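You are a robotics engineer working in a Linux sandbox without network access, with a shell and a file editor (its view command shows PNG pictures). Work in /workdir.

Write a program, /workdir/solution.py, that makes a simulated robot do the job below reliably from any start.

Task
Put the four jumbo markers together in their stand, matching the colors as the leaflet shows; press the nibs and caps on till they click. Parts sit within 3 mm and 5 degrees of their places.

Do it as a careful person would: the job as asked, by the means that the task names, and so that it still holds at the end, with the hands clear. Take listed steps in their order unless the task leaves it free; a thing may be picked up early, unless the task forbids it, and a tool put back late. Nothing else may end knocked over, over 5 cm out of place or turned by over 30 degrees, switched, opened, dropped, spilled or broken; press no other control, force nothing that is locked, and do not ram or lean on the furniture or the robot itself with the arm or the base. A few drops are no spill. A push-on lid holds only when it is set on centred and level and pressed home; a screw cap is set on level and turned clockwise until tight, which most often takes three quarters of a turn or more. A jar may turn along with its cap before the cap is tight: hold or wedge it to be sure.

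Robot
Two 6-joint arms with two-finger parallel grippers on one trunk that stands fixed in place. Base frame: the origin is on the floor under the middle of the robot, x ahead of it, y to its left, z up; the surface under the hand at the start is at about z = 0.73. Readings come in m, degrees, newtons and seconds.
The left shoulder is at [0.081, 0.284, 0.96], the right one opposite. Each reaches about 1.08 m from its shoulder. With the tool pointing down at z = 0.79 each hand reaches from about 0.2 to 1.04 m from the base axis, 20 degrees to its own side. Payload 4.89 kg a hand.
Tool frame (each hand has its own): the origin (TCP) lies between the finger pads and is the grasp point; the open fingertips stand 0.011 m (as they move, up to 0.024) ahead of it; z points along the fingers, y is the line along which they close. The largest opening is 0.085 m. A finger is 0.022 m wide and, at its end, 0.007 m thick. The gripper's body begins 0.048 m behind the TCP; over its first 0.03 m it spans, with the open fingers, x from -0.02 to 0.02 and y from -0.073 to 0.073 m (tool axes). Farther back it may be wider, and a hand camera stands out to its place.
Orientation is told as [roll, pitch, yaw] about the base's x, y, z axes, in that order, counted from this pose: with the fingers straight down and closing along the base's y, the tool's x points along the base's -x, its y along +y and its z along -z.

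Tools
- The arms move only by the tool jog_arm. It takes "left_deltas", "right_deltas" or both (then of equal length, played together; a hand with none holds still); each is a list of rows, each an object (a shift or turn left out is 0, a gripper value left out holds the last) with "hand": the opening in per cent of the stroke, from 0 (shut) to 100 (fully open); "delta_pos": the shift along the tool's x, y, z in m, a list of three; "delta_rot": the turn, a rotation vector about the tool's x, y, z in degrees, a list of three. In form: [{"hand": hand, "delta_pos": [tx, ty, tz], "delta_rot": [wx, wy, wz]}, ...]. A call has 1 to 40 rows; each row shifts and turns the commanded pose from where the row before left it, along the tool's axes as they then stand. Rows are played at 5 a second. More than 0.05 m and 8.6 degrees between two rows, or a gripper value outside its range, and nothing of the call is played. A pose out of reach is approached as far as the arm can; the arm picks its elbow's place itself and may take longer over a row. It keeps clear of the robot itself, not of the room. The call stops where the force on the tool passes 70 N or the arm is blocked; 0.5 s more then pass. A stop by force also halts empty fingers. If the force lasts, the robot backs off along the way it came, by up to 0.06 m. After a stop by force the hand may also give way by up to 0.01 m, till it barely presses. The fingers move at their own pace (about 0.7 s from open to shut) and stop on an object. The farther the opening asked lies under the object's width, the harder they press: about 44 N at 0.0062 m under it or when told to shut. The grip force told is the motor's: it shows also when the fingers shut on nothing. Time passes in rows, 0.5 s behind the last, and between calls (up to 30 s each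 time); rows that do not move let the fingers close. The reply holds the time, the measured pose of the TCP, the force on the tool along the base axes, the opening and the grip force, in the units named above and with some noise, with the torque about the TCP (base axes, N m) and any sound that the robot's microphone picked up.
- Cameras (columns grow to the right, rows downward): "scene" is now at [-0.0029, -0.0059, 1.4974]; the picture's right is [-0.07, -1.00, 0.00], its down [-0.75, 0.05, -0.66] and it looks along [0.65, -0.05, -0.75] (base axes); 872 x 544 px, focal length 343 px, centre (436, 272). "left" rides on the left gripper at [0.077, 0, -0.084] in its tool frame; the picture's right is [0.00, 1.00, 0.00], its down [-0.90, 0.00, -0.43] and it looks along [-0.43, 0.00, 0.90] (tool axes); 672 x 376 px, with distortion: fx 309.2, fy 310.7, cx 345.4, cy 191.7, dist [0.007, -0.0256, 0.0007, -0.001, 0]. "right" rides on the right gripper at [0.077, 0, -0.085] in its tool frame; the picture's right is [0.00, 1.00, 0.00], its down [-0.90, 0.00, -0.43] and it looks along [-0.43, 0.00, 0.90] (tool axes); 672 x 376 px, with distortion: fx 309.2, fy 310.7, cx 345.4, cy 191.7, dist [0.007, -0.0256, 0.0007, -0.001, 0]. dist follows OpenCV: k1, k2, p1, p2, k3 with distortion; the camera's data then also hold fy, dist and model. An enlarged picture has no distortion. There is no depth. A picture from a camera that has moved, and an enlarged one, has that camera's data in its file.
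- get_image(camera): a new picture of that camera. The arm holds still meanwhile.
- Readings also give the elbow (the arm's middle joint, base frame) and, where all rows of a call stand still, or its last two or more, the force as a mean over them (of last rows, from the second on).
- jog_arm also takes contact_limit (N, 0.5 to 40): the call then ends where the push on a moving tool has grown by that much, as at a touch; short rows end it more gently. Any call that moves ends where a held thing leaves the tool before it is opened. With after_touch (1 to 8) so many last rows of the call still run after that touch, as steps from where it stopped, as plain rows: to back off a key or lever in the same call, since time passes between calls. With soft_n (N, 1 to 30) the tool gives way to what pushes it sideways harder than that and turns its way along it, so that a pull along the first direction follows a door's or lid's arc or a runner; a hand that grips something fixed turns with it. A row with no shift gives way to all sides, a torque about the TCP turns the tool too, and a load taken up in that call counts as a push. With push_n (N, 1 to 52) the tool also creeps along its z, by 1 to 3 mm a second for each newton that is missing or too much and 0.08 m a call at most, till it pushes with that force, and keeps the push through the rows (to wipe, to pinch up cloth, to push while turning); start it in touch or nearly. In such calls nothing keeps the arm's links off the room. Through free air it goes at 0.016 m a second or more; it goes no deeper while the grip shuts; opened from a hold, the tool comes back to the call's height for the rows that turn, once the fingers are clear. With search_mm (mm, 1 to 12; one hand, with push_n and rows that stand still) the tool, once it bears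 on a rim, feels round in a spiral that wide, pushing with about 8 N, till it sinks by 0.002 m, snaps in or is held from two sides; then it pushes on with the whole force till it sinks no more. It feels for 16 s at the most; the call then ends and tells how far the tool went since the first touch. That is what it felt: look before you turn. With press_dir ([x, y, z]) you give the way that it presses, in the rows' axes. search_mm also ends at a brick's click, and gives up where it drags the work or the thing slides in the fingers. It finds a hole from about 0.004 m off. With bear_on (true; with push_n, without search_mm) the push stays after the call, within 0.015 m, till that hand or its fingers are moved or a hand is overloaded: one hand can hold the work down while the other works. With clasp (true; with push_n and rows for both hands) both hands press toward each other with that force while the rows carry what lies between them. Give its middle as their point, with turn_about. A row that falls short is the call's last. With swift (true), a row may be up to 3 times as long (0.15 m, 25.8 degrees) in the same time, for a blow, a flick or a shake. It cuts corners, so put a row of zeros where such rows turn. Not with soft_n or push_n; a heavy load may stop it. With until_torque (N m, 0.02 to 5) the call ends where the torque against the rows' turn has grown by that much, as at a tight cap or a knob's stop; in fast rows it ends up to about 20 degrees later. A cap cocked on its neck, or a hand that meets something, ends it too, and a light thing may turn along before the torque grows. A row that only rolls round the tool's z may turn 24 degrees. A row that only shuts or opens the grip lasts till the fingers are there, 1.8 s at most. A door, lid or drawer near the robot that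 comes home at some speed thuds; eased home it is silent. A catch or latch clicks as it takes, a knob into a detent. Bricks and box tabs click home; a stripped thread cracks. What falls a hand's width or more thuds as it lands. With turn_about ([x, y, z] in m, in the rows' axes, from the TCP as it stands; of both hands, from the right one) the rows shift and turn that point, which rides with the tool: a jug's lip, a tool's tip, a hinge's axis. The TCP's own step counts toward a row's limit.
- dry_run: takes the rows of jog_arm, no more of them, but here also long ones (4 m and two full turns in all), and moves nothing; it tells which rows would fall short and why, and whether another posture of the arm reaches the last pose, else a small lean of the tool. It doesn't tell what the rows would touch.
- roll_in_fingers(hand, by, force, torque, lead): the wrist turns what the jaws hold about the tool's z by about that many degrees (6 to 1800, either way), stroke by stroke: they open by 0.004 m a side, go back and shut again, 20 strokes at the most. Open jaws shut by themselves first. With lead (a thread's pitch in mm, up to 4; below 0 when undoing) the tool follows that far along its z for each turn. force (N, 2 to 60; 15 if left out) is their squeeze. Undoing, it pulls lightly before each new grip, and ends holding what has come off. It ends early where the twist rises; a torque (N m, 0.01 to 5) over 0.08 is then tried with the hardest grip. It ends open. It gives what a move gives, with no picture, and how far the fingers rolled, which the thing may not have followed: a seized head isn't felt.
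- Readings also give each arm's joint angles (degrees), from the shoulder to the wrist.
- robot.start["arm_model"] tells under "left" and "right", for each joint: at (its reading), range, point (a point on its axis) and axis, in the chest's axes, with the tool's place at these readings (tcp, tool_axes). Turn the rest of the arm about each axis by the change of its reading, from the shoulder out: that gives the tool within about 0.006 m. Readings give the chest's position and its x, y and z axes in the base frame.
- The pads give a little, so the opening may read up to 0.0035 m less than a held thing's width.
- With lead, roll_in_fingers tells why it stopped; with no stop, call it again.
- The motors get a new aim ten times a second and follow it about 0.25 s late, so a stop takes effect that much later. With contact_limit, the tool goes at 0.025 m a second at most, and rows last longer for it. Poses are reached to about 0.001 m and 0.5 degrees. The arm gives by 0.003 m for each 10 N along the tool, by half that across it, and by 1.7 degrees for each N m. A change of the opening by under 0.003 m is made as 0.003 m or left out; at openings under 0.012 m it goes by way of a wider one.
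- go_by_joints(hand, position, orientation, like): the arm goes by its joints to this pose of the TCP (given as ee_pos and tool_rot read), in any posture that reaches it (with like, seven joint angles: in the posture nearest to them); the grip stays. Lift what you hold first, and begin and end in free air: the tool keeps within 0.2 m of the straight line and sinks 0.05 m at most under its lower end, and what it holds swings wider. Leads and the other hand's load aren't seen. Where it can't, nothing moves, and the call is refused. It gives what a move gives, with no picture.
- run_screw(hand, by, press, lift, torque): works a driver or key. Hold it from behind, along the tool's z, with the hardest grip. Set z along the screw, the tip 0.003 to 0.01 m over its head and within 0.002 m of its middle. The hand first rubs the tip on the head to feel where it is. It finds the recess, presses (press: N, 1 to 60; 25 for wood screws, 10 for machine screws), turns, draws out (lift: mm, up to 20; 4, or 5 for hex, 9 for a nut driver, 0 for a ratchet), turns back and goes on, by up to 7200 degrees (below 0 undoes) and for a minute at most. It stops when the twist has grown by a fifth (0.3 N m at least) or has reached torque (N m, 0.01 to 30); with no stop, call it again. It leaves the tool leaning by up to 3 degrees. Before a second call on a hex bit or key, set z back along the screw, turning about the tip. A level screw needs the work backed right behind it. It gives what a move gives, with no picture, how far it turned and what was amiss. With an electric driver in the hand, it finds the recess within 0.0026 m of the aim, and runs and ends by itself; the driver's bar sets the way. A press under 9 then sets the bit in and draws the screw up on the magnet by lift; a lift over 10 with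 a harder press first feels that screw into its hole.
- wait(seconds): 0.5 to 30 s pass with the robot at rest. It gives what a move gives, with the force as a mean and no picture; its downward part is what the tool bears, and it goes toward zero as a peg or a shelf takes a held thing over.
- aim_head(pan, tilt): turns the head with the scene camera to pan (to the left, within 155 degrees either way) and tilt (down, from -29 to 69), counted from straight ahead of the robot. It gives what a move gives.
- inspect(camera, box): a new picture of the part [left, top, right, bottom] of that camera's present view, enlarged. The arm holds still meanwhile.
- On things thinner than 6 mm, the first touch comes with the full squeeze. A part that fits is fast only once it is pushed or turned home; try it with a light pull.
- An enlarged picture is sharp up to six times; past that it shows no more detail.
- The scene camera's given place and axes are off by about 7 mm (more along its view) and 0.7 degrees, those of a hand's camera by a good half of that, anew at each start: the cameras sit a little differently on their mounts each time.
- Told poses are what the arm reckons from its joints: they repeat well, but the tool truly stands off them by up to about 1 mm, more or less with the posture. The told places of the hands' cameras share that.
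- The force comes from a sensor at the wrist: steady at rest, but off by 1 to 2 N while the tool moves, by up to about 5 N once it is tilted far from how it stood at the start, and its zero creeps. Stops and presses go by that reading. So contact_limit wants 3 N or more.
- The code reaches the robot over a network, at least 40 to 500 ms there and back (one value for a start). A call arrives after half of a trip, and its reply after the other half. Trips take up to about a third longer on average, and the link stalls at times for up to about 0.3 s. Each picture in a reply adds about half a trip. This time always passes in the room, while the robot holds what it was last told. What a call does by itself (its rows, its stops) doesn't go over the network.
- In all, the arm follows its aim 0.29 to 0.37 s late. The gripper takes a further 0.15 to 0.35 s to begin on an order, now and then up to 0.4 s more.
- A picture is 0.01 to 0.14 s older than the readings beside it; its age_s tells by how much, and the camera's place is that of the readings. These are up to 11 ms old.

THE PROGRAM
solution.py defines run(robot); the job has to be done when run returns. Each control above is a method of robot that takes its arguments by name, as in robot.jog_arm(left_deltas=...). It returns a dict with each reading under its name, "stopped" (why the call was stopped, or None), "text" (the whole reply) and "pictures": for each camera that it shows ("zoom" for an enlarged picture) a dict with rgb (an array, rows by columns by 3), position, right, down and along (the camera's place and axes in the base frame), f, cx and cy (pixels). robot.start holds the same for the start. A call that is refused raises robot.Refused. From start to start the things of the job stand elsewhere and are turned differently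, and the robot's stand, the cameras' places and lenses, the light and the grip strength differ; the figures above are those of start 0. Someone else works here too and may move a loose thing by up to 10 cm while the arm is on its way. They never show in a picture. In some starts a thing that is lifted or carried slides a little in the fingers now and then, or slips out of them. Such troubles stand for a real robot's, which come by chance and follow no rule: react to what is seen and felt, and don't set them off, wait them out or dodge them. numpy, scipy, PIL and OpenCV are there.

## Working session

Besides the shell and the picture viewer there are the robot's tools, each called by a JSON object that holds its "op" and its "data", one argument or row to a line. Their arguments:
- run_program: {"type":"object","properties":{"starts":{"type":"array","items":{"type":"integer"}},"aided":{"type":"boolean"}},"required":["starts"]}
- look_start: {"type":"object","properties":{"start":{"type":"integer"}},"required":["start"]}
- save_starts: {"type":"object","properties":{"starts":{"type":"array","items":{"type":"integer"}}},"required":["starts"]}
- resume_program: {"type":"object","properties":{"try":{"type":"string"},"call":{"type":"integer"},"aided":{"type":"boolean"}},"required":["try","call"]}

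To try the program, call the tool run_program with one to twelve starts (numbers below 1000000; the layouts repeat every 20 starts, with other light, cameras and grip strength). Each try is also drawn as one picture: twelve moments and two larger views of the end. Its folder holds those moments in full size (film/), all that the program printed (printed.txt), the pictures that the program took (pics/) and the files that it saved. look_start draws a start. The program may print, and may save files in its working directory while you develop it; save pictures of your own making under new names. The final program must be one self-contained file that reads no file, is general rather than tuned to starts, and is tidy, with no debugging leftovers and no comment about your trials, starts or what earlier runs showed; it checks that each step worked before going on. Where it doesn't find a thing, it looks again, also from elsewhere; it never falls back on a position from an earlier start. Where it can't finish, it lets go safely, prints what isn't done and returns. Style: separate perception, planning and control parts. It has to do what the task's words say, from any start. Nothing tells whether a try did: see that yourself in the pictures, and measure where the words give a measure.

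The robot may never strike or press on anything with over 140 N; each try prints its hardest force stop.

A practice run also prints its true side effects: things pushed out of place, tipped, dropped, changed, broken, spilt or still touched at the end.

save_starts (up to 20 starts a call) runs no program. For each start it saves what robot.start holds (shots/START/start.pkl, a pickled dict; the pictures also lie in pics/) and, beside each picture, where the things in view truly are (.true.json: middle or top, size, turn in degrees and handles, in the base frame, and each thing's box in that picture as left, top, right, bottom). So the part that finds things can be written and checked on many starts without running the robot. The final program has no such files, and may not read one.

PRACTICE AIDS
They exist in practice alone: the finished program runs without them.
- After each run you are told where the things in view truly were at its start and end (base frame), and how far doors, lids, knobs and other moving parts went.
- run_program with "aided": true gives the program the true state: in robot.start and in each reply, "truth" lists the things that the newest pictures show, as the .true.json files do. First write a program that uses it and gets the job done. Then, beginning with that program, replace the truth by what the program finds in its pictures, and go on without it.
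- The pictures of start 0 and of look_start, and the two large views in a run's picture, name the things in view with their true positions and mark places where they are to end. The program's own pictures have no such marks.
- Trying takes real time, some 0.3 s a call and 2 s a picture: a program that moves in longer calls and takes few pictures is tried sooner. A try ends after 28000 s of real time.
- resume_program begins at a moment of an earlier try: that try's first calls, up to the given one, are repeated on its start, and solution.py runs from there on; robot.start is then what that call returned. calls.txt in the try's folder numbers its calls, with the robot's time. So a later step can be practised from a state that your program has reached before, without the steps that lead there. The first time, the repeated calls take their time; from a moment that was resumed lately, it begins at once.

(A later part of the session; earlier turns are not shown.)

```bash
cd /workdir; cat src/b_see.py
```

```text
# ======================================================================================
# Perception
# ======================================================================================

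PLAIN, COLOURED, PALE = 0, 1, 2
CIRCLE = np.array([(np.cos(a), np.sin(a), 0) for a in np.linspace(0, 2 * np.pi, 36, endpoint=False)])


def camera_frame(picture):
    u, _, vt = np.linalg.svd(np.column_stack([picture[k] for k in ("right", "down", "along")]))
    return Frame(np.array(picture["position"], float), u @ vt)


class View:
    """An undistorted picture, the frame of its camera, and a mask of the pixels to leave aside."""

    def __init__(self, picture, camera):
        self.rgb = cv2.GaussianBlur(picture["rgb"].astype(np.float32), (0, 0), 0.8)
        self.camera = camera
        self.hidden = np.zeros(self.rgb.shape[:2], bool)
        self.f = picture["f"]
        self.centre = np.array([picture["cx"], picture["cy"]]) - 0.5
        self.size = np.array(self.rgb.shape[1::-1])
        self.tints = {}

    def without(self, solids=(), hulls=()):
        """This view with more left aside: solids as (pieces, pose), and the hulls of sets of points."""
        mask = np.zeros(self.hidden.shape, np.uint8)
        for pieces, pose in solids:
            for _, pixels, _ in silhouettes(self, pieces, pose):
                paint(mask, pixels, 1)
        for points in hulls:
            paint(mask, cv2.convexHull(self.project(points).astype(np.float32))[:, 0], 1)
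        view = copy.copy(self)
        view.hidden = self.hidden | (cv2.dilate(mask, np.ones((7, 7))) > 0)
        return view

    def project(self, points):
        local = self.camera.to_local(points)
        return self.centre + self.f * local[..., :2] / np.maximum(local[..., 2:], 0.005)

    def shows(self, points, border=0):
        pixels = self.project(points)
        return np.all((pixels >= border) & (pixels <= self.size - 1 - border), axis=-1)

    def on_level(self, pixels, z):
        """Where the rays through these pixels meet the level z."""
        flat = (np.asarray(pixels, float) - self.centre) / self.f
        rays = np.concatenate([flat, np.ones_like(flat[..., :1])], axis=-1) @ self.camera.axes.T
        return self.camera.origin + rays * (z - self.camera.origin[2]) / np.minimum(rays[..., 2:], -0.01)

    def scale(self, point):
        """Pixels to the metre at this point."""
        return self.f / max(self.camera.to_local(point)[2], 0.02)

    def tint(self, colour):
        """How clearly each pixel has the colour, from 0 to 1, whatever its brightness."""
        if colour not in self.tints:
            r, g, b = cv2.split(self.rgb)
            lead = {"pink": np.minimum(r - g, r + b - 2 * g), "yellow": g - b - np.abs(r - g),
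                    "green": g - np.maximum(r, b), "blue": b - np.maximum(r, g)}[colour]
            self.tints[colour] = np.clip((lead / (self.rgb.max(axis=2) + 10) - 0.1) / 0.35, 0, 1)
        return self.tints[colour]

    def darkness(self):
        return np.clip((45 - self.rgb.max(axis=2)) / 25, 0, 1)


def sample(image, pixels):
    grid = np.asarray(pixels, np.float32).reshape(len(pixels), -1, 2)
    values = cv2.remap(image, grid, None, cv2.INTER_LINEAR, borderMode=cv2.BORDER_REPLICATE)
    return values.reshape(np.shape(pixels)[:-1] + image.shape[2:])


def silhouettes(view, pieces, pose):
    """Each piece's outline as (is coloured, pixels, points), the farthest piece first."""
    axes, eye = basis(pose.axis), (view.camera.origin - pose.foot) @ pose.axis / MM
    outlines = []
    for coloured, circles in sorted(pieces, key=lambda p: -max(p[1][0][0] - eye, eye - p[1][-1][0])):
        points = pose.foot + np.concatenate([CIRCLE * r + UP * h for h, r in circles]) * MM @ axes.T
        pixels = view.project(points)
        hull = cv2.convexHull(pixels.astype(np.float32), returnPoints=False)[:, 0]
        outlines.append((coloured, pixels[hull], points[hull]))
    return outlines


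def paint(canvas, pixels, value):
    cv2.fillConvexPoly(canvas, np.round(np.clip(pixels, -5000, 5000) * 16).astype(np.int32), value, shift=4)


def colour_edges(view, pieces, pose):
    """Points where the model's colour ends, with the picture's normals that lead out of it."""
    labels = np.zeros(view.rgb.shape[:2], np.uint8)
    spacing = max(2.0, 0.8 * MM * view.scale(pose.foot))
    points, normals = [], []
    for coloured, pixels, corners in silhouettes(view, pieces, pose):
        paint(labels, pixels, COLOURED if coloured else PLAIN)
        sides = np.roll(pixels, -1, axis=0) - pixels
        run = np.concatenate([[0], np.cumsum(np.linalg.norm(sides, axis=1) + 1e-9)])
        place = np.interp(np.arange(0, run[-1], max(spacing, run[-1] / 400)), run, np.arange(len(run)))
        side, share = place.astype(int), (place % 1)[:, None]
        points.append(corners[side] * (1 - share) + np.roll(corners, -1, axis=0)[side] * share)
        normals.append(unit(sides[side][:, ::-1] * (1, -1) + 1e-12))
    points, normals = np.concatenate(points), np.concatenate(normals)
    shown = view.shows(points, border=4)
    points, normals = points[shown], normals[shown]
    pixels = view.project(points)
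    inner, outer = (labels[tuple(np.round(pixels + k * normals).astype(int).T[::-1])] for k in (-1.8, 1.8))
    edge = (inner != outer) & ~view.hidden[tuple(np.round(pixels).astype(int).T[::-1])]
    return points[edge], (normals * np.where(inner == COLOURED, 1, -1)[:, None])[edge]


def seek_edges(view, tint, points, normals, reach):
    """How far along each normal the colour really ends (pixels), and whether it clearly does."""
    scale = view.scale(points.mean(axis=0))
    width, span = int(np.clip(0.8 * MM * scale, 2, 5)), int(max(3, reach * scale))
    steps = np.arange(-span - width, span + width + 1)
    pixels = view.project(points)
    line = sample(tint, pixels[:, None] + steps[:, None] * normals[:, None])
    kernel = np.concatenate([np.ones(width), [0], -np.ones(width)]) / width
    drop = ndimage.correlate1d(line, kernel, axis=1)[:, width:-width]
    steps = steps[width:-width]
    best = np.argmax(drop * (1 - 0.4 * (steps / span) ** 2), axis=1)
    fine = steps[best][:, None] + np.arange(-2.5, 2.6, 0.5)
    colours = sample(view.rgb, pixels[:, None] + fine[..., None] * normals[:, None])
    change = np.square(np.diff(colours, axis=1)).sum(axis=2) ** 2 + 1e-6
    offsets = ((fine[:, 1:] - 0.25) * change).sum(axis=1) / change.sum(axis=1)
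    return offsets, drop[np.arange(len(best)), best] > 0.2


@dataclass
class Prior:
    """What is known of a pose beforehand: the spread of a point on its axis, and of its lean."""
    pose: Pose
    spread: tuple  # mm, along the three axes
    lean: tuple  # degrees, toward the three axes
    height: float = 0.0
    axes: np.ndarray = None

    def equations(self, pose):
        """Weighted rows and misfits for a step (shift in mm, turn about the prior's point in degrees)."""
        axes = np.eye(3) if self.axes is None else self.axes
        rows = np.zeros((6, 6))
        rows[:3, :3] = axes.T
        rows[3:, 3:] = np.cross(pose.axis, axes.T)
        misfit = np.concatenate([(self.pose.at(self.height) - pose.at(self.height)) @ axes / MM,
                                 np.degrees((self.pose.axis - pose.axis) @ axes)])
        weights = 1 / np.array(self.spread + self.lean, float)
        return rows * weights[:, None], misfit * weights


def fit(views, colour, pieces, prior, reach=4 * MM, shaded=False):
    """Fit a model to the edges of its colour; gives the pose and the share of edges confirmed."""
    pose, share = prior.pose, 0.0
    tints = [np.maximum(v.tint(colour), v.darkness()) if shaded else v.tint(colour) for v in views]
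    for span in np.repeat(np.geomspace(reach, 0.8 * MM, 4), 2):
        pivot = pose.at(prior.height)
        rows, misfits, slack, expected = [], [], [], 0
        for view, tint in zip(views, tints):
            points, normals = colour_edges(view, pieces, pose)
            expected += len(points)
            if len(points) < 6:
                continue
            offsets, clear = seek_edges(view, tint, points, normals, span)
            local = view.camera.to_local(points)
            slope = np.column_stack([normals, -(normals * local[:, :2]).sum(axis=1) / local[:, 2]])
            slope = slope @ view.camera.axes.T
            pixel = local[:, 2] / view.f / MM
            swing = np.radians(np.cross((points - pivot) / MM, slope))
            rows.append(np.column_stack([slope, swing, pixel])[clear])
            misfits.append((offsets * pixel)[clear])
            slack.append(np.maximum(0.5, 1.2 * pixel)[clear])
        if sum(map(len, rows)) < 6:
            return pose, 0.0
        rows, misfits, slack = np.concatenate(rows), np.concatenate(misfits), np.concatenate(slack)
        step = robust_step(rows, misfits, np.maximum(slack, span / MM / 3) / 2, *prior.equations(pose))
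        axis = Rotation.from_rotvec(step[3:6], degrees=True).apply(pose.axis)
        pose = Pose(pivot + step[:3] * MM - prior.height * axis, axis)
        share = np.sum(np.abs(misfits - rows @ step) < slack) / expected
    return pose, share


def robust_step(rows, misfits, spread, prior_rows, prior_misfits):
    """Least squares that ignores strays; the last unknown is a blur that widens every outline."""
    known = np.zeros((7, 7))
    known[:6, :6] = prior_rows.T @ prior_rows + 1e-3 * np.eye(6)
    known[6, 6] = 1 / 0.3 ** 2
    pull = np.append(prior_rows.T @ prior_misfits, 0)
    step = np.zeros(7)
    for _ in range(4):
        weights = min(1, 30 / len(rows)) / (spread ** 2 + (misfits - rows @ step) ** 2)
        step = np.linalg.solve(known + rows.T * weights @ rows, pull + rows.T * weights @ misfits)
    return step


def level_grid(low, high, z, cell):
    x, y = np.meshgrid(*(np.arange(a, b, cell) for a, b in zip(low, high)), indexing="ij")
    return np.dstack([x, y, np.full_like(x, z)])


def find_rings(view, z, around=(0.6, 0.0), reach=0.5):
    """Rows of four patches that may be the stand's rings, as their middles by colour; the likeliest first."""
    cell = 2 * MM
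    grid = level_grid(np.subtract(around, reach), np.add(around, reach), z, cell)
    radius = np.hypot(*np.mgrid[-13:14, -13:14]) * cell
    ring = (radius > HOLE_RADIUS + MM) & (radius < RING_RADIUS - MM)
    halo = (radius > RING_RADIUS + 2 * MM) & (radius < RING_RADIUS + 7 * MM)
    kernel = (ring / ring.sum() - halo / halo.sum()).astype(np.float32)
    pixels, shown, peaks = view.project(grid), view.shows(grid), []
    for colour in COLOURS:
        score = cv2.filter2D(sample(view.tint(colour), pixels) * shown, -1, kernel)
        tops = (score == cv2.dilate(score, np.ones((11, 11)))) & (score > 0.1)
        peaks.append(sorted(zip(score[tops], grid[tops]), key=lambda peak: -peak[0])[:6])
    for four in sorted(itertools.product(*peaks), key=lambda four: -sum(score for score, _ in four)):
        rings = dict(zip(COLOURS, (point for _, point in four)))
        stand, slots = stand_from_rings(rings)
        if all(np.linalg.norm(stand.to_world([0, slots[c], 0]) - rings[c]) < 6 * MM for c in COLOURS):
            yield rings


def stand_from_rings(rings):
    """The stand's frame (y along the row, to the left) and each colour's place along it."""
    order = sorted(COLOURS, key=lambda colour: rings[colour][1])
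    stand = Frame(np.mean(list(rings.values()), axis=0), turn("z", azimuth(rings[order[3]] - rings[order[0]]) - 90))
    return stand, {colour: (k - 1.5) * PITCH for k, colour in enumerate(order)}


def ring_outlines(view, stand):
    """The pixels on the outer edge of each ring in this view, by colour."""
    outlines = {}
    for colour, middle in next(find_rings(view, stand.origin[2], stand.origin[:2], 0.16), {}).items():
        pose, share = fit([view], colour, RING, Prior(Pose(middle, UP), (5, 5, 10), (1, 1, 1)))
        if share > 0.6:
            points, normals = colour_edges(view, RING, pose)
            offsets, clear = seek_edges(view, view.tint(colour), points, normals, MM)
            outlines[colour] = (view.project(points) + offsets[:, None] * normals)[clear]
    return outlines


def calibrate(sightings, mount, stand, slots):
    """A hand camera's mount and the stand's frame, from (tool, view, ring outlines) on several sides."""
    def unpack(x):
        error = Frame(x[:3] * MM, Rotation.from_rotvec(x[3:6], degrees=True).as_matrix())
        return mount.then(error), Frame(stand.origin + x[6:9] * MM, turn("z", x[9]) @ stand.axes)

    def misfits(x):
        camera, guess = unpack(x)
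        parts = [x[:3] / 3, x[3:6] / 0.4]
        for tool, view, outlines in sightings:
            view.camera = tool.then(camera)
            for colour, pixels in outlines.items():
                middle = guess.to_world([0, slots[colour], RING_HEIGHT])
                spokes = view.on_level(pixels, middle[2]) - middle
                parts.append((np.linalg.norm(spokes, axis=1) - RING_RADIUS) / MM - x[10])
        return np.concatenate(parts)

    rough = least_squares(misfits, np.zeros(11))
    result = least_squares(misfits, rough.x, loss="soft_l1", f_scale=0.4)
    return *unpack(result.x), np.median(np.abs(result.fun)) * MM
```

```bash
cd /workdir; cat src/c_see.py
```

```text
CELL, WALL, HEAP = 0.01, 0.9, 0.07  # the clutter map's cell; how high a wall and a heap of cloth are
MAP_LOW, MAP_HIGH = np.array([-0.18, -0.9]), np.array([0.6, 0.9])


@dataclass
class Sighting:
    name: str
    colour: str
    pose: Pose
    share: float  # of its edges that the pictures confirm


def overlap(view, colour, pieces, pose):
    """How well the model matches the colour in and around it: from 0 to 1, and in pixels explained."""
    outlines = silhouettes(view, pieces, pose)
    corners = np.concatenate([pixels for _, pixels, _ in outlines])
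    halo = int(4 * MM * view.scale(pose.foot)) + 1
    low = np.clip(corners.min(axis=0) - halo, 0, view.size).astype(int)
    high = np.clip(corners.max(axis=0) + halo + 1, 0, view.size).astype(int)
    window = np.s_[low[1]:high[1], low[0]:high[0]]
    tint, shown = view.tint(colour)[window], ~view.hidden[window]
    if tint.size == 0:
        return 0.0, 0.0
    labels = np.zeros(tint.shape, np.uint8)
    for coloured, pixels, _ in outlines:
        paint(labels, pixels - low, COLOURED if coloured else PALE)
    inside = (labels == COLOURED) & shown
    around = (cv2.dilate(labels, np.ones((2 * halo + 1,) * 2)) > 0) & shown & ~inside
    right, wrong = tint[inside].sum(), (1 - tint[inside]).sum() + tint[around].sum()
    return right / (right + wrong + 1), right - wrong / 2


def resting_poses(view, kind, pixel, board):
    """Poses at rest (in a rack, lying, or on either end) that put a coloured end of the part at this pixel."""
    if kind.racked:
        head = view.on_level(pixel, board.level(MAT_LEVEL) + kind.length - 0.006)
        holes = board.frame.to_world([(RACK_X, y, MAT_LEVEL) for y in ROW])
        if np.linalg.norm((holes - head)[:, :2], axis=1).min() < 0.015:
            yield Pose(min(holes, key=lambda hole: np.linalg.norm(hole - head)), UP)
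    for _, circles in (kind.pieces[0], kind.pieces[-1]) if kind.racked else kind.pieces[:1]:
        height = (circles[0][0] + circles[-1][0]) / 2 * MM
        ways = [(heading(a), kind.radius) for a in range(0, 360, 12)] + [(UP, height), (-UP, kind.length - height)]
        for (axis, over), level in itertools.product(ways, (STAND[4], RACK_LEVEL, MAT_LEVEL, TABLE_LEVEL)):
            pose = Pose(view.on_level(pixel, board.level(level) + over) - height * axis, axis)
            if level in (board.floor(pose.at(kind.length / 2), margin) for margin in (0, 6 * MM)):
                yield pose


def shown_pieces(kind, pose, board):
    """A part's pieces, less what a rack hides of them."""
    if board.in_rack(pose):
        return clip_pieces(kind.pieces, 0, (RACK_LEVEL - MAT_LEVEL) / MM + 0.5, np.inf)
    return kind.pieces


def find_parts(view, colour, board):
    """The loose parts of this colour in the view, the clearest first."""
    guesses = []
    for pixel, name in itertools.product(colour_patches(view, colour, board), board.still_loose(colour)):
        kind = KINDS[name]
        for pose in likeliest(view, colour, kind, list(resting_poses(view, kind, pixel, board)), board):
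            guess = refine([view], Sighting(name, colour, pose, 0), board)
            match, area = overlap(view, colour, shown_pieces(kind, pose, board), guess.pose)
            if match + board.in_rack(pose) / 4 > 0.5 and guess.share > 0.5:
                guesses.append((area * guess.share * (1 + board.in_rack(pose)), guess))
    found = []
    for _, guess in sorted(guesses, key=lambda item: -item[0]):
        if not any(guess.name == other.name or clash(view, guess, other) for other in found):
            found.append(guess)
    return found


def likeliest(view, colour, kind, poses, board):
    """The few of these poses that are worth a fit: the best matches among those that differ much."""
    matches = [overlap(view, colour, shown_pieces(kind, pose, board), pose)[0] + board.in_rack(pose) / 4 for pose in poses]
    chosen = []
    for index in np.argsort(matches)[::-1]:
        pose = poses[index]
        if len(chosen) == 3 or matches[index] < max(0.35, 0.7 * max(matches)):
            break
        if all(pose.axis @ other.axis < 0.5 or abs(pose.foot[2] - other.foot[2]) > 0.01 for other in chosen):
            chosen.append(pose)
    return chosen


def colour_patches(view, colour, board):
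    """The middle pixels of the patches of a colour that may belong to a part."""
    glint = 2 * int(2.5 * MM * view.scale(view.on_level(view.size / 2, board.level(MAT_LEVEL)))) + 1
    mask = cv2.morphologyEx(((view.tint(colour) > 0.5) & ~view.hidden).astype(np.uint8), cv2.MORPH_OPEN, np.ones((3, 3)))
    _, _, stats, middles = cv2.connectedComponentsWithStats(cv2.morphologyEx(mask, cv2.MORPH_CLOSE, np.ones((glint,) * 2)))
    for pixel, count in zip(middles[1:], stats[1:, cv2.CC_STAT_AREA]):
        point = view.on_level(pixel, board.level(MAT_LEVEL))
        if 40 < count / (view.scale(point) * MM) ** 2 < 3000 and not board.is_cluttered(point):
            yield pixel


def in_full_view(view, part):
    spine = part.pose.at(np.linspace(0, KINDS[part.name].length, 5)[:, None])
    if not view.shows(spine, border=KINDS[part.name].radius * view.scale(spine[2])).all():
        return False
    return not view.hidden[tuple(view.project(spine).astype(int).T[::-1])].any()


def clash(view, a, b):
    """Whether two sightings explain the same patch of the picture."""
    def spine(sighting):
        return view.project(sighting.pose.at(np.linspace(0.1, 0.9, 12)[:, None] * KINDS[sighting.name].length))
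    gap = np.linalg.norm(spine(a)[:, None] - spine(b), axis=2).min()
    return gap < 7 * MM * view.scale(a.pose.foot)


def hollowness(view, pose):
    """How much the cap's end at the pose's foot looks like a hole: near 0 for its flat top."""
    def brightness(radii):
        points = pose.foot + np.concatenate([CIRCLE * r for r in radii]) * MM @ basis(pose.axis).T
        return np.log(sample(view.rgb, view.project(points)).max(axis=1) + 4)
    return np.median(brightness([9.2])) - np.percentile(brightness([1, 3, 5, 6.5]), 25)


def refine(views, part, board, level=0.7):
    """The sighting as these views have it; `level` (mm, degrees) is how far it may be off its floor."""
    kind = KINDS[part.name]
    lean = (level,) * 3 if abs(part.pose.axis[2]) > 0.95 else (15, 15, level)
    prior = Prior(part.pose, (6, 6, level), lean, kind.grip)
    pose, share = fit(views, part.colour, shown_pieces(kind, part.pose, board), prior, (3.5 + level) * MM)
    return Sighting(part.name, part.colour, pose, share)


def orient(views, sightings, board):
    """The best joint fit to several views, from these sightings of one part and their reverses."""
    name, colour, scored = sightings[0].name, sightings[0].colour, []
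    kind = KINDS[name]
    sleeve = NECK[0] if name == "nib" else kind.length
    for level, penalty in ((0.7, 0), (8, 0.25)):  # it lies flat, or leans on something
        for pose in [pose for part in sightings for pose in (part.pose, part.pose.flipped(sleeve))]:
            guess = refine(views, Sighting(name, colour, pose, 0), board, level)
            score = guess.share + np.mean([overlap(view, colour, kind.pieces, guess.pose)[0] for view in views])
            if name == "cap":
                facing = [v for v in views if angle_between(guess.pose.foot - v.camera.origin, guess.pose.axis) < 70]
                score += max([hollowness(view, guess.pose) for view in facing], default=0.4) / 2
            scored.append((score - penalty, guess))
        if max(guess.share for _, guess in scored) > 0.75:
            break
    return max(scored, key=lambda item: item[0])[1]


def pose_in_hand(view, tool, colour, kind, held):
    """Where a held part is in the tool's frame: it may have slid or turned between the pads."""
    def edge_count(pose):
        return len(colour_edges(view, kind.pieces, pose)[0]) + 1

    def attempt(pose, across, lean, reach):
        axes = tool.axes @ np.column_stack([np.cross([0, 1, 0], pose.axis), [0, 1, 0], pose.axis])
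        prior = Prior(pose.moved_by(tool), (across, 0.5, 4), (lean, 0.7, lean), kind.grip, axes)
        pose, share = fit([view], colour, kind.pieces, prior, reach, shaded=True)
        return pose, share * min(1, 1.2 * edge_count(pose) / edge_count(held.moved_by(tool)))

    best = attempt(held, 0.8, 2, 3 * MM)
    for swing, across, along in itertools.product((0, 12, -12, 25, -25), (0, 6, -6), (0, -6, 6, -12)):
        if best[1] > 0.8:
            break
        axis = turn("y", swing) @ held.axis
        point = held.at(kind.grip + along * MM) + across * MM * np.cross([0, 1, 0], held.axis)
        other = attempt(Pose(point - kind.grip * axis, axis), 4, 8, 5 * MM)
        best = other if other[1] > best[1] + 0.1 else best
    return best[0].moved_by(tool.inverse()), best[1]


def marker_pose(views, colour, steps_done, expected):
    """Where a marker stands, from the parts that it has so far."""
    prior = Prior(expected, (2, 2, 1.5), (1.5,) * 3, marker_top(steps_done) / 2)
    return fit(views, colour, marker_pieces(steps_done), prior, shaded=True)


def seating(views, colour, name, expected):
    """The marker's pose and how far its topmost part stands proud of its seat; None if that isn't there."""
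    kind, step = KINDS[name], STEPS.index(name)
    joint = joint_height(kind)
    upper = clip_pieces(kind.pieces, kind.seat / MM, joint, np.inf)
    lower = RING + clip_pieces(marker_pieces(step), 0, 0, joint)
    above = [(clip_pieces(marker_pieces(step + 1), 0, joint - 1, joint + 12), expected)]
    marker, _ = fit([view.without(above) for view in views], colour, lower, Prior(expected, (1.5, 1.5, 0.7), (1.5,) * 3))
    views = [view.without([(clip_pieces(marker_pieces(step + 1), 0, joint - 3, joint + 3), marker)]) for view in views]
    best, best_share = None, 0.5
    for guess in (0, 5 * MM, 10 * MM, 16 * MM):
        prior = Prior(Pose(marker.at(guess), marker.axis), (0.6, 0.6, 5), (1.5,) * 3, joint * MM)
        pose, share = fit(views, colour, upper, prior, 3 * MM)
        if share > best_share:
            best, best_share = pose, share + 0.05
    return marker, None if best is None else (best.foot - marker.foot) @ marker.axis


def clutter_heights(view, stand):
    """How high the things around the board rise over each cell of a grid on the table."""
    grid = level_grid(MAP_LOW, MAP_HIGH, TABLE_LEVEL, CELL)
    r, g, b = cv2.split(sample(view.rgb, view.project(stand.to_world(grid))) + 4)
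    warmth, yellowness = np.log(r / b), np.log(g / b) - 1.5 * np.log(r / g)
    x, y = grid[..., 0], grid[..., 1]
    beyond = np.max([MAT[0] - x, x - MAT[1], MAT[2] - y, y - MAT[3]], axis=0)
    rim = (beyond > 0.025) & (beyond < 0.05) & (x < 0)
    wood, mat = np.median(warmth[rim]), np.median(warmth[beyond < -0.03])
    cloth = solid_patches((yellowness > np.median(yellowness[rim]) + 0.25) & (beyond > 0.015), 3, 0.008)
    glare = np.interp(r, (225, 255), (0.35, 0.6))  # wood loses its colour where it is overlit
    pale = (warmth < np.maximum(wood - glare * (wood - mat), 0.04)) & (beyond > 0.015)
    walls = ndimage.binary_opening((pale | ~view.shows(stand.to_world(grid))).mean(axis=0) > 0.85, np.ones(3))
    heights = (solid_patches(pale & (x > MAT[1]), 7, 0.004) | walls) * WALL
    for row in range(1, len(heights)):  # a card leans back from its foot; a wall runs on from the front
        heights[row] = np.minimum(heights[row], heights[row - 1] + 3.5 * CELL)
    return np.maximum(heights, np.minimum(1.5 * CELL * ndimage.distance_transform_edt(cloth), HEAP))


def solid_patches(mask, width, area):
    """The mask's large patches, with their holes filled and without what is under `width` cells wide."""
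    mask = cv2.morphologyEx(mask.astype(np.uint8), cv2.MORPH_CLOSE, np.ones((3, 3)))
    mask = cv2.morphologyEx(ndimage.binary_fill_holes(mask).astype(np.uint8), cv2.MORPH_OPEN, np.ones((width,) * 2))
    patches, _ = ndimage.label(mask)
    return (patches > 0) & (np.bincount(patches.ravel())[patches] * CELL ** 2 > area)
```

```bash
cd /workdir; cat src/d_plan.py
```

```text
# ======================================================================================
# Planning
# ======================================================================================

STROKE = 0.085
TOOL_DOWN = np.diag([-1.0, 1.0, -1.0])
TRAVEL_ROOM, GRASP_ROOM = 12 * MM, 1.2 * MM
PLAYS = (14 * MM, 9 * MM, 5.5 * MM)  # how much wider than a part the fingers open, the roomiest first


class Board:
    """The board with its stand and racks, the clutter around it, and the parts last seen on it."""

    def __init__(self, frame, slots, heights):
        self.slots = slots
        self.place(frame)
        free = heights[..., None] <= np.arange(0, WALL + CELL, CELL)
        free[-1, :, 0] = False
        self.room = (ndimage.distance_transform_edt(free) - 0.5) * CELL
        self.covered = ndimage.binary_erosion(heights > 0, iterations=3, border_value=1)
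        self.done = dict.fromkeys(COLOURS, 0)  # how many parts each marker has
        self.loose = {}  # (name, colour): Sighting

    def place(self, frame):
        self.frame, self.yaw = frame, azimuth(frame.axes[:, 0])
        self.markers = {colour: Pose(frame.to_world([0, y, 0]), UP) for colour, y in self.slots.items()}

    def level(self, height):
        return self.frame.origin[2] + height

    def floor(self, point, margin):
        """The level of what lies under this point, with everything grown by the margin."""
        x, y, _ = self.frame.to_local(point)
        return next(box[4] for box in (STAND, *RACKS, MAT, TABLE)
                    if max(box[0] - x, x - box[1], box[2] - y, y - box[3]) < margin)

    def in_rack(self, pose):
        sunk = pose.foot[2] < self.level(RACK_LEVEL) - 0.01
        return pose.axis[2] > 0.95 and sunk and self.floor(pose.foot, 0) == RACK_LEVEL

    def cells(self, points):
        cells = np.round((self.frame.to_local(points) - (*MAP_LOW, TABLE_LEVEL)) / CELL).astype(int)
        return tuple(np.clip(cells, 0, np.array(self.room.shape) - 1).T)

    def is_cluttered(self, point):
        return self.covered[self.cells(point)[:2]] or self.frame.to_local(point)[0] < MAP_LOW[0] - 0.07

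    def still_loose(self, colour):
        return STEPS[self.done[colour]:]

    def marker_solids(self, without=()):
        return [(marker_pieces(self.done[colour]), pose) for colour, pose in self.markers.items() if colour not in without]

    def forget_around(self, point):
        self.loose = {key: part for key, part in self.loose.items() if np.linalg.norm(part.pose.foot - point) > 0.1}

    def hands_for(self, point):
        """The hands that may work at this point, the nearer first."""
        y = self.frame.to_local(point)[1]
        return sorted((hand for hand, side in HANDS.items() if side * y > -0.12), key=lambda hand: -HANDS[hand] * y)


class Obstacles:
    """Everything on the table as boxes, cylinders and the clutter map, but for the things left out."""

    def __init__(self, board, without=()):
        self.board = board
        grown = np.array([-1, 1, -1, 1, 0]) * MM
        boxes = np.array([TABLE] + [grown + box for box in (MAT, STAND, *RACKS)])
        self.low = np.column_stack([boxes[:, [0, 2]], np.full(len(boxes), -1.0)])
        self.high = boxes[:, [1, 3, 4]]
        peg = [(True, [(0, PEG_RADIUS / MM), (PEG_HEIGHT / MM, PEG_RADIUS / MM)])]
        solids = [(peg, Pose(board.frame.to_world([PEG_X, y, MAT_LEVEL]), UP)) for y in ROW]
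        solids += [(KINDS[part.name].pieces, part.pose) for key, part in board.loose.items() if key not in without]
        solids += board.marker_solids(without)
        rods = [(pose.at((c[0][0] + c[-1][0]) / 2 * MM), pose.axis, (c[-1][0] - c[0][0]) / 2 * MM,
                 (max(r for _, r in c) + 1) * MM) for pieces, pose in solids for _, c in pieces]
        self.middles, self.axes, self.halves, self.radii = map(np.array, zip(*rods))

    def clearance(self, centres, radii):
        """The least gap between these spheres and anything else."""
        local = self.board.frame.to_local(centres)[:, None]
        out = np.maximum(self.low - local, local - self.high)
        boxes = np.linalg.norm(np.maximum(out, 0), axis=2) + np.minimum(out.max(axis=2), 0)
        along = centres @ self.axes.T - (self.middles * self.axes).sum(axis=1)
        squares = (centres ** 2).sum(axis=1)[:, None] - 2 * centres @ self.middles.T + (self.middles ** 2).sum(axis=1)
        across = np.sqrt(np.maximum(squares - along ** 2, 0)) - self.radii
        along = np.abs(along) - self.halves
        rods = np.hypot(np.maximum(across, 0), np.maximum(along, 0)) + np.minimum(np.maximum(across, along), 0)
        clutter = self.board.room[self.board.cells(centres)] + np.where(radii < 0.008, 0.015, 0)
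        return (np.min([boxes.min(axis=1), rods.min(axis=1), clutter], axis=0) - radii).min()


def tool_axes(yaw, tilt=0.0, roll=0.0):
    """Fingers down, then tilted (above 0 the camera's side goes down) and turned about the vertical."""
    return turn("ZYX", [yaw, -tilt, roll]) @ TOOL_DOWN


def tool_angles(axes):
    return Rotation.from_matrix(axes @ TOOL_DOWN).as_euler("ZYX", degrees=True) * (1, -1, 1)


def tip_reach(opening):
    """How far the fingertips stand ahead of the TCP: they swing forward as they close."""
    return np.sqrt(0.0575 ** 2 - (opening / 2 - 0.0057) ** 2) - 0.033


def finger_points(opening):
    """Points on the surface of each finger, in the tool's frame."""
    outline = [(0, 0), (0, 3.7), (0, 7.5), (5, 0), (5, 11), (10, 0), (10, 13.5), (16, 0), (16, 14), (23, 0),
               (23, 15), (30, 0), (30, 15.5), (37, 0), (37, 17)]  # mm back from the tip and out from the pad
    return np.array([[(x, side * (opening / 2 + out * MM), tip_reach(opening) - back * MM)
                      for x in np.linspace(-0.011, 0.011, 4) for back, out in outline] for side in (1, -1)])


def hand_spheres(opening, load=None):
    """The gripper, and the (kind, pose) that it holds, as rows of x, y, z, radius in the tool's frame."""
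    tip, inner = tip_reach(opening), opening / 2
    spheres = [(*point, 0) for point in finger_points(opening).reshape(-1, 3)]
    spheres += [(x, side * (inner + 0.018), tip - back, 0.015) for side in (1, -1)
                for x in (-0.007, 0.007) for back in (0.05, 0.062)]
    spheres += [(0, side * 0.045, z, 0.022) for side in (1, -1) for z in (-0.06, -0.08)]
    spheres += [(0, 0, z, 0.044) for z in (-0.09, -0.115, -0.14, -0.17, -0.2)]
    spheres += [(0.083, 0, -0.096, 0.024), (0.055, 0, -0.115, 0.022), (-0.04, 0, -0.097, 0.032), (-0.04, 0, -0.123, 0.032)]
    if load:
        kind, pose = load
        spheres += [(*pose.at(h), kind.radius) for h in np.linspace(0.5 * kind.radius, kind.length - kind.radius, 6)]
    return np.array(spheres, float)


def arm_posture(hand, tool):
    """The arm's heading and its links as spheres for this tool frame, or None where it can't get there."""
    side, pointing = HANDS[hand], tool.axes[:, 2]
    base, wrist = np.array([0.06, 0.42 * side, 0.96]), tool.origin - 0.242 * pointing
    radius = np.linalg.norm((wrist - base)[:2])
    if radius < 0.17:
        return None
    yaw = azimuth(wrist - base) + side * np.degrees(np.arcsin(0.134 / radius))
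    outward = side * heading(yaw + 90)
    link = unit(np.cross(pointing, heading(yaw + 90)))
    knuckle = wrist - 0.1 * link
    forearm = knuckle + 0.134 * outward
    span = np.linalg.norm(forearm - base)
    if not 0.14 < span < 0.805 or angle_between(-link, tool.axes[:, 0]) > 172 or (forearm - base) @ heading(yaw) < 0.04:
        return None
    along = (span ** 2 + 0.425 ** 2 - 0.392 ** 2) / (2 * span)
    way = (forearm - base) / span
    elbow = base + along * way + np.sqrt(0.425 ** 2 - along ** 2) * np.cross(way, heading(yaw + 90))
    centres = [wrist, wrist - 0.025 * pointing, knuckle, (knuckle + forearm) / 2, *np.linspace(forearm, elbow, 6)]
    return yaw, np.column_stack([centres, np.full(len(centres), 0.066)])


def clearance(hand, tool, spheres, obstacles):
    """The least gap between the arm with its hand and anything else; far below 0 if out of reach."""
    posture = arm_posture(hand, tool)
    if posture is None:
        return -1.0
    centres = np.concatenate([tool.to_world(spheres[:, :3]), posture[1][:, :3]])
    return obstacles.clearance(centres, np.concatenate([spheres[:, 3], posture[1][:, 3]]))


def line(hand, start, goal, step, swing):
    """Frames from just after start to goal, turning the way round that the wrist allows."""
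    ends = []
    for tool in (start, goal):
        angles, posture = tool_angles(tool.axes), arm_posture(hand, tool)
        around = posture[0] if posture else 0.0
        ends.append(np.array([*tool.origin, around + wrap(angles[0] - around), *angles[1:]]))
    change = ends[1] - ends[0]
    count = int(np.ceil(max(np.linalg.norm(change[:3]) / step, np.linalg.norm(change[3:]) / swing, 1)))
    return [Frame(x[:3], tool_axes(*x[3:])) for x in np.linspace(*ends, count + 1)[1:]]


def is_clear(hand, start, corners, spheres, obstacles):
    """Whether the way through these corners keeps its distance, as far as its two ends allow."""
    tight = [clearance(hand, tool, spheres, obstacles) for tool in (start, corners[-1])]
    for a, b in zip([start] + corners, corners):
        for tool in line(hand, a, b, 0.015, 6):
            allowed = [gap + 0.15 * np.linalg.norm(tool.origin - end.origin)
                       for gap, end in zip(tight, (start, corners[-1]))]
            if clearance(hand, tool, spheres, obstacles) < min(TRAVEL_ROOM, *allowed) - MM:
                return False
    return tight[1] > 0


def routes(hand, start, goal, spheres, obstacles):
    """Free ways from start to goal as lists of corners: straight, or up, across and down."""
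    def over(tool, z, upright):
        return Frame(np.array([*tool.origin[:2], z]), tool_axes(tool_angles(tool.axes)[0]) if upright else tool.axes)

    low, high = sorted([start.origin[2], goal.origin[2]])
    ways = [[goal]]
    for rise, upright in itertools.product((0, 0.03, 0.06, 0.1, 0.15, 0.22), (False, True)):
        corners = [over(tool, high + rise, upright) for tool in (start, goal) if high + rise - tool.origin[2] > 0.005]
        ways += [corners + [goal]] if corners and (rise or not upright) else []
    return (way for way in ways if is_clear(hand, start, way, spheres, obstacles))


@dataclass
class Grasp:
    """A way to take a part, told relative to the part so that it can follow a better measurement."""
    kind: Kind
    width: float  # of the part between the pads
    play: float  # how much wider the fingers open
    height: float  # of the point on the part's axis that the pads take
    depth: float  # how far below that point they reach
    yaw: float  # from the part's own azimuth; for a standing part, from the base's x
    tilt: float = 0.0
    roll: float = 0.0
    aside: float = 0.0  # along the tool's x

    @property
    def opening(self):
        return self.width + self.play

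    def tool(self, pose):
        standing = abs(pose.axis[2]) > 0.9
        yaw = self.yaw + (0 if standing else azimuth(pose.axis))
        lowest = np.array([0.011 * np.clip(self.tilt / 20, -1, 1) + self.aside, 0, tip_reach(self.width)])
        axes = tool_axes(yaw, self.tilt, self.roll)
        return Frame(pose.at(self.height) - axes @ (lowest + self.depth * UP @ tool_axes(0, self.tilt)), axes)

    def ready(self, pose):
        """Where the hand waits above the part."""
        above = max(pose.foot[2], pose.at(self.kind.length)[2]) - pose.at(self.height)[2]
        return self.tool(pose).shifted(UP * max(0.045, above + 0.03))

    def held(self, pose, tool):
        """The part's pose in the tool's frame, once the pads have centred it."""
        pose = pose.moved_by(tool.inverse())
        axis = unit(pose.axis * ((0, 1, 0) if abs(pose.axis[1]) > 0.7 else (1, 0, 1)))
        return Pose(pose.at(self.height) * (1, 0, 1) - self.height * axis, axis)

    def is_free(self, hand, pose, obstacles):
        tool, spheres = self.tool(pose), hand_spheres(self.opening)
        return all(clearance(hand, tool.shifted(UP * rise), spheres, obstacles) > GRASP_ROOM
                   for rise in (0, 0.005, 0.012, 0.02, 0.03, 0.045))


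def direct_grasps(kind, pose, board):
    """Grasps from which the part can be set upright on its marker, the best first."""
    width, lean = 2 * kind.radius, angle_between(pose.axis, UP)
    if pose.axis[2] > 0.9:
        return [Grasp(kind, width, play, max(kind.grip, 0.014), 0.01, board.yaw + yaw)
                for play in PLAYS for yaw in (0, 30, -30, 60, -60, 90, -90)]
    return [Grasp(kind, width, play, kind.grip, kind.radius - 2 * MM, yaw, hold - lean)
            for play in PLAYS for yaw in (0, 6, -6) for hold in (45, 55, 35, 62) if abs(hold - lean) < 60]


def other_grasps(kind, pose, board):
    """Grasps that only serve to lay the part down where there is more room, the best first."""
    width, depth = 2 * kind.radius, kind.radius - 2 * MM
    if abs(pose.axis[2]) > 0.9:
        return [Grasp(kind, width, play, kind.length / 2, 0.008, board.yaw + yaw, tilt)
                for play in PLAYS for tilt in (-55, 35) for yaw in range(-120, 121, 30)]
    widest = [h * MM for _, circles in kind.pieces for h, r in circles if r * MM == kind.radius]
    spots = [(width, np.interp(share, (0, 1), (widest[0], widest[-1]))) for share in (0.5, 0.25, 0.75, 0, 1)]
    spots += [(2 * NECK_RADIUS, NECK[0] + 0.012)] if kind is KINDS["nib"] else []
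    sides = [Grasp(kind, across, play, height, 3.5 * MM if roll else depth, yaw, tilt, roll)
             for rolls in ((0,), (13, -13)) for across, height in spots for play in PLAYS
             for tilt in (0, -25, 25, -45) for roll in rolls for yaw in (0, 180)]
    ends = [Grasp(kind, kind.length, play, kind.length / 2, depth, yaw, tilt, aside=aside * MM)
            for tilt in (0, -25, 25, -45) for play in PLAYS for aside in (0, 4, -4) for yaw in (90, -90)
            if kind.length + play < STROKE]
    return sides + ends


def tool_for(held, goal, yaw):
    """The tool frame that brings a part held so (in the tool's frame) to the goal pose."""
    in_hand = np.degrees(np.arctan2(-held.axis[0], -held.axis[2]))
    wanted = np.degrees(np.arctan2(goal.axis @ heading(yaw), goal.axis[2]))
    axes = tool_axes(yaw, wrap(in_hand - wanted) if abs(held.axis[1]) < 0.7 else 0)
    axes = Rotation.align_vectors([goal.axis], [axes @ held.axis])[0].as_matrix() @ axes
    return Frame(goal.foot - axes @ held.foot, axes)


def seating_yaws(hand, kind, held, colour, board):
    """The yaws with which a part held so can be brought down on its marker."""
    obstacles, spheres = Obstacles(board, [colour]), hand_spheres(2 * kind.radius + PLAYS[0])
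    for yaw in board.yaw - HANDS[hand] * np.array([0, 20, -20, 40, -40, 60]):
        tool = tool_for(held, Pose(board.markers[colour].at(kind.seat), UP), yaw)
        if all(clearance(hand, tool.shifted(UP * rise), spheres, obstacles) > 3 * MM for rise in (0, 0.04, 0.1)):
            yield yaw


def lay_downs(hand, grasp, held, board):
    """Tool frames that lay a held part on a free spot of the mat, where it can be taken anew."""
    kind, obstacles, spheres = grasp.kind, Obstacles(board), hand_spheres(grasp.opening)
    for y, way in itertools.product((0.22, 0.15, 0.29, 0.08, 0.0), (0, -45, 45, -90, 90)):
        axis = heading(board.yaw + way)
        middle = board.frame.to_world([-0.125, y * HANDS[hand], MAT_LEVEL + kind.radius])
        pose = Pose(middle - axis * kind.length / 2, axis)
        spine = pose.at(np.linspace(0, kind.length, 8)[:, None]) + 0.012 * UP
        if obstacles.clearance(spine, np.zeros(8)) < kind.radius + 0.011:
            continue
        if not direct_grasps(kind, pose, board)[0].is_free(hand, pose, obstacles):
            continue
        for rise, yaw in itertools.product((0, 3 * MM, 6 * MM), (0, 180)):
            tool = tool_for(held, pose, azimuth(axis) + yaw).shifted(UP * rise)
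            if angle_between(tool.axes[:, 2], -UP) < 62 and clearance(hand, tool, spheres, obstacles) > 0:
                yield tool
                break


def pick_plans(part, board):
    """(hand, grasp, whether it leads straight to the marker) for a loose part, the best first."""
    kind, obstacles = KINDS[part.name], Obstacles(board, [(part.name, part.colour)])
    for grasps in (direct_grasps, other_grasps):
        for hand, grasp in itertools.product(board.hands_for(part.pose.at(kind.grip)), grasps(kind, part.pose, board)):
            if grasp.is_free(hand, part.pose, obstacles):
                held = grasp.held(part.pose, grasp.tool(part.pose))
                direct = grasps is direct_grasps
                onward = seating_yaws(hand, kind, held, part.colour, board) if direct else lay_downs(hand, grasp, held, board)
                if next(onward, None) is not None:
                    yield hand, grasp, direct


def press_yaws(hand, point, opening, colour, board):
    """The yaws with which the fingertips can bear down on this point of a marker."""
    obstacles, spheres = Obstacles(board, [colour]), hand_spheres(opening)
    for yaw in board.yaw - HANDS[hand] * np.array([0, 30, -30, 60, 90]):
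        tool = Frame(point + UP * tip_reach(opening), tool_axes(yaw))
        if all(clearance(hand, tool.shifted(UP * rise), spheres, obstacles) > 3 * MM for rise in (-0.008, 0.04)):
            yield yaw


def sight_line(towards, elevation):
    return heading(towards) * np.cos(np.radians(elevation)) + UP * np.sin(np.radians(elevation))


def is_framed(points, half_width):
    """Whether a hand's camera has these points (in its frame) in a wide enough view, clear of the open fingers."""
    right, down = (points[:, :2] / np.maximum(points[:, 2:], 0.01)).T
    centred = abs(right.mean()) < min(0.6, 1 - half_width) and 0.56 * half_width - 0.58 < down.mean() < 0.25
    return centred and np.all((np.abs(down) < 0.55) & ((down < 0.12) | (np.abs(right) < 0.27)))


def viewpoints(hand, now, mount, points, ways, distance, width, obstacles):
    """Tool frames from which the hand's camera sees so wide a patch around the points, from one of these directions."""
    spheres, yaw, middle = hand_spheres(STROKE), tool_angles(now.axes)[0], points.mean(axis=0)
    for way in ways:
        if obstacles.clearance(middle + way * np.linspace(0.004, distance, 40)[:, None], np.zeros(40)) < 4 * MM:
            continue
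        options, eye = [], middle + distance * way
        for angles in itertools.product(obstacles.board.yaw + np.arange(-120, 121, 15), range(-45, 46, 15)):
            axes = tool_axes(*angles)
            camera = Frame(eye, axes @ mount.axes)
            if is_framed(camera.to_local(points), width / distance / 2):
                effort = abs(angles[0] - yaw) + 0.5 * abs(angles[0]) + abs(angles[1]) + 60 * (1 + way @ camera.axes[:, 2])
                options.append((effort, Frame(eye - axes @ mount.origin, axes)))
        for _, tool in sorted(options, key=lambda option: option[0])[:12]:
            if clearance(hand, tool, spheres, obstacles) > TRAVEL_ROOM:
                yield tool
```

```bash
cd /workdir; cat src/e_control.py
```

```text
# ======================================================================================
# Control
# ======================================================================================

GIVE_DOWN, GIVE_ASIDE = 0.35 * MM, 0.15 * MM  # how far the tool yields to a newton
ROWS_PER_CALL, STILL = 40, [{}, {}]
TOUCH = 4.5  # N


class Setback(Exception):
    """A step didn't go as planned."""


class NoWay(Setback):
    """The arm can't get to a place; it hasn't moved."""


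def crop(picture, middle, width):
    """A box within the picture and of its shape, about so many pixels wide around the middle."""
    size = np.array(picture["rgb"].shape[1::-1])
    half = size / 2 * np.clip(width / size[0], 1 / 6, 0.98)
    middle = np.clip(middle, half, size - half)
    return np.concatenate([middle - half, middle + half]).astype(int).tolist()


class Link:
    """The robot, with its latest readings and a count of the clicks that it has heard."""

    def __init__(self, robot):
        self.robot, self.readings, self.clicks = robot, robot.start, 0

    def call(self, control, **arguments):
        try:
            reply = getattr(self.robot, control)(**arguments)
        except self.robot.Refused as refusal:
            raise Setback(f"{control} was refused: {refusal}") from refusal
        if "left_ee_pos" in reply:
            self.readings = reply
        self.clicks += len(re.findall("heard:.*(?:snap|click)", reply["text"]))
        return reply

    def scene(self, middle=None, width=None):
        """The head camera's view, or the part of it around a pixel, enlarged."""
        if middle is None:
            picture = self.call("get_image", camera="scene")["pictures"]["scene"]
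        else:
            box = crop(self.robot.start["pictures"]["scene"], middle, width)
            picture = self.call("inspect", camera="scene", box=box)["pictures"]["zoom"]
        return View(picture, camera_frame(picture))


@dataclass
class Load:
    """A part in the fingers."""
    part: Sighting  # as it lay before
    grasp: Grasp
    held: Pose  # in the tool's frame


class Arm:
    """One arm with its gripper and camera."""

    def __init__(self, link, hand):
        self.link, self.hand, self.load = link, hand, None
        self.offset = np.zeros(3)  # makes its told positions agree with those of the other arm
        self.lens = link.robot.start["pictures"][hand]
        self.mount = self.tool.inverse().then(camera_frame(self.lens))

    def reading(self, name):
        return np.array(self.link.readings[f"{self.hand}_{name}"], float)

    @property
    def tool(self):
        return Frame(self.reading("ee_pos") + self.offset, turn("xyz", self.reading("tool_rot")) @ TOOL_DOWN)

    @property
    def width(self):
        return float(self.reading("width"))

    @property
    def force(self):
        return self.reading("ft_force")

    def sunk(self, point):
        """How far the held part's foot is below this point."""
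        return point[2] - self.load.held.moved_by(self.tool).foot[2]

    def spheres(self):
        return hand_spheres(min(self.width, STROKE), self.load and (self.load.grasp.kind, self.load.held))

    def rows(self, corners, step, swing, pause=STILL):
        rows, last = [], self.tool
        for corner in corners:
            for tool in line(self.hand, last, corner, step, swing):
                change, last = last.inverse().then(tool), tool
                rows.append({"delta_pos": change.origin.tolist(),
                             "delta_rot": Rotation.from_matrix(change.axes).as_rotvec(degrees=True).tolist()})
            rows += pause
        return rows

    def jog(self, rows, **options):
        """Play the rows; tells whether a touch that the options allow for has ended them."""
        for first in range(0, len(rows), ROWS_PER_CALL):
            deltas = {f"{self.hand}_deltas": rows[first:first + ROWS_PER_CALL]}
            stopped = self.link.call("jog_arm", **deltas, **options)["stopped"]
            if self.load and self.width < self.load.grasp.width - 4.5 * MM:
                self.load = None
                raise Setback("it slipped out of the fingers")
            if stopped and not options:
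                raise Setback(stopped)
            if stopped:
                return True
        return False

    def move(self, *corners, step=0.045):
        self.jog(self.rows(corners, step, 7.5))

    def settle(self, goal):
        """Move to the goal, and take out what is left of the way."""
        for _ in range(3):
            self.move(goal, step=0.02)
            error = self.tool.inverse().then(goal)
            if np.linalg.norm(error.origin) < 0.35 * MM and Rotation.from_matrix(error.axes).magnitude() < 0.005:
                break

    def travel(self, goals, obstacles, onward=np.zeros(3)):
        """Go to the first of these goals that has a free way and lets the hand shift onward; gives that goal."""
        for goal in goals:
            for corners in itertools.islice(routes(self.hand, self.tool, goal, self.spheres(), obstacles), 3):
                deltas = {f"{self.hand}_deltas": self.rows(corners + [goal.shifted(onward)], 0.1, 20, pause=[])}
                if "short" not in self.link.call("dry_run", **deltas)["text"]:
                    self.move(*corners)
                    return goal
        raise NoWay("the arm has no free way there")

    def shift(self, way, step=0.02, **options):
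        count = max(int(np.ceil(np.linalg.norm(way) / step)), 1)
        return self.jog([{"delta_pos": (way @ self.tool.axes / count).tolist()}] * count + STILL, **options)

    def lower(self, goal, step=3 * MM):
        """Creep to the goal; tells whether the hand touched something on the way."""
        return self.jog(self.rows([goal], step, 2), contact_limit=TOUCH)

    def open(self, opening):
        if self.load or abs(self.width - opening) > 1.5 * MM:
            self.load = None
            self.jog([{"hand": float(np.clip(100 * opening / STROKE, 0, 100))}])

    def shut(self):
        self.jog([{"hand": 0}])

    def relief(self, anchor, rest):
        """The sideways step that keeps the tool over the anchor and yields to what pushes it aside."""
        return 0.5 * (anchor - self.tool.origin + GIVE_ASIDE * (self.force - rest)) * (1, 1, 0)

    def feed(self, depth, most, rest):
        """Go down by `depth`, but only until something clicks or the push has grown to `most`."""
        clicks, anchor, free = self.link.clicks, self.tool.origin, (self.force - rest)[2] < 2
        bottom = anchor[2] - depth
        for _ in range(25):
            push, left = (self.force - rest)[2], self.tool.origin[2] - bottom
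            if push > most or left < 0.4 * MM or self.link.clicks > clicks:
                break
            if free and left > 3 * MM:
                self.shift(self.relief(self.tool.origin, rest) - left * UP, 2 * MM, contact_limit=TOUCH)
                anchor, free = self.tool.origin, False
            else:
                step = np.clip((most - push) * GIVE_DOWN, MM, 2.5 * MM)
                self.shift(self.relief(anchor, rest) - step * UP)
                free = (self.force - rest)[2] < 2 and self.tool.origin[2] - bottom < left - step / 2

    def ease(self, rest):
        """Take the push off again."""
        anchor = self.tool.origin
        for _ in range(8):
            push = (self.force - rest)[2]
            if push < 2.5:
                break
            self.shift(self.relief(anchor, rest) + min(push * GIVE_DOWN, 4 * MM) * UP)

    def wrench(self):
        """The force on the tool and the torque about it, as a mean of a few readings at rest."""
        readings = []
        for _ in range(3):
            self.link.call("wait", seconds=0.5)
            readings.append([self.force, self.reading("torque")])
        return np.mean(readings, axis=0)

    def touch_point(self, rest, level):
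        """Where on this level the tool bears, going by how its wrench has changed."""
        force, torque = self.wrench() - rest
        force[2], drop = max(force[2], 1), level - self.tool.origin[2]
        return self.tool.origin + (np.cross(UP, torque) + drop * force) / force[2]

    def look(self, target, width):
        """An enlarged view, about so wide at the target, with the fingers left aside."""
        tool, lens = self.tool, self.lens
        camera = tool.then(self.mount)
        local = camera.to_local(target)
        box = crop(lens, (lens["cx"], lens["cy"]) + lens["f"] * local[:2] / local[2], lens["f"] * width / local[2])
        picture = self.link.call("inspect", camera=self.hand, box=box)["pictures"]["zoom"]
        return View(picture, camera).without(hulls=tool.to_world(finger_points(min(self.width, STROKE))))
```

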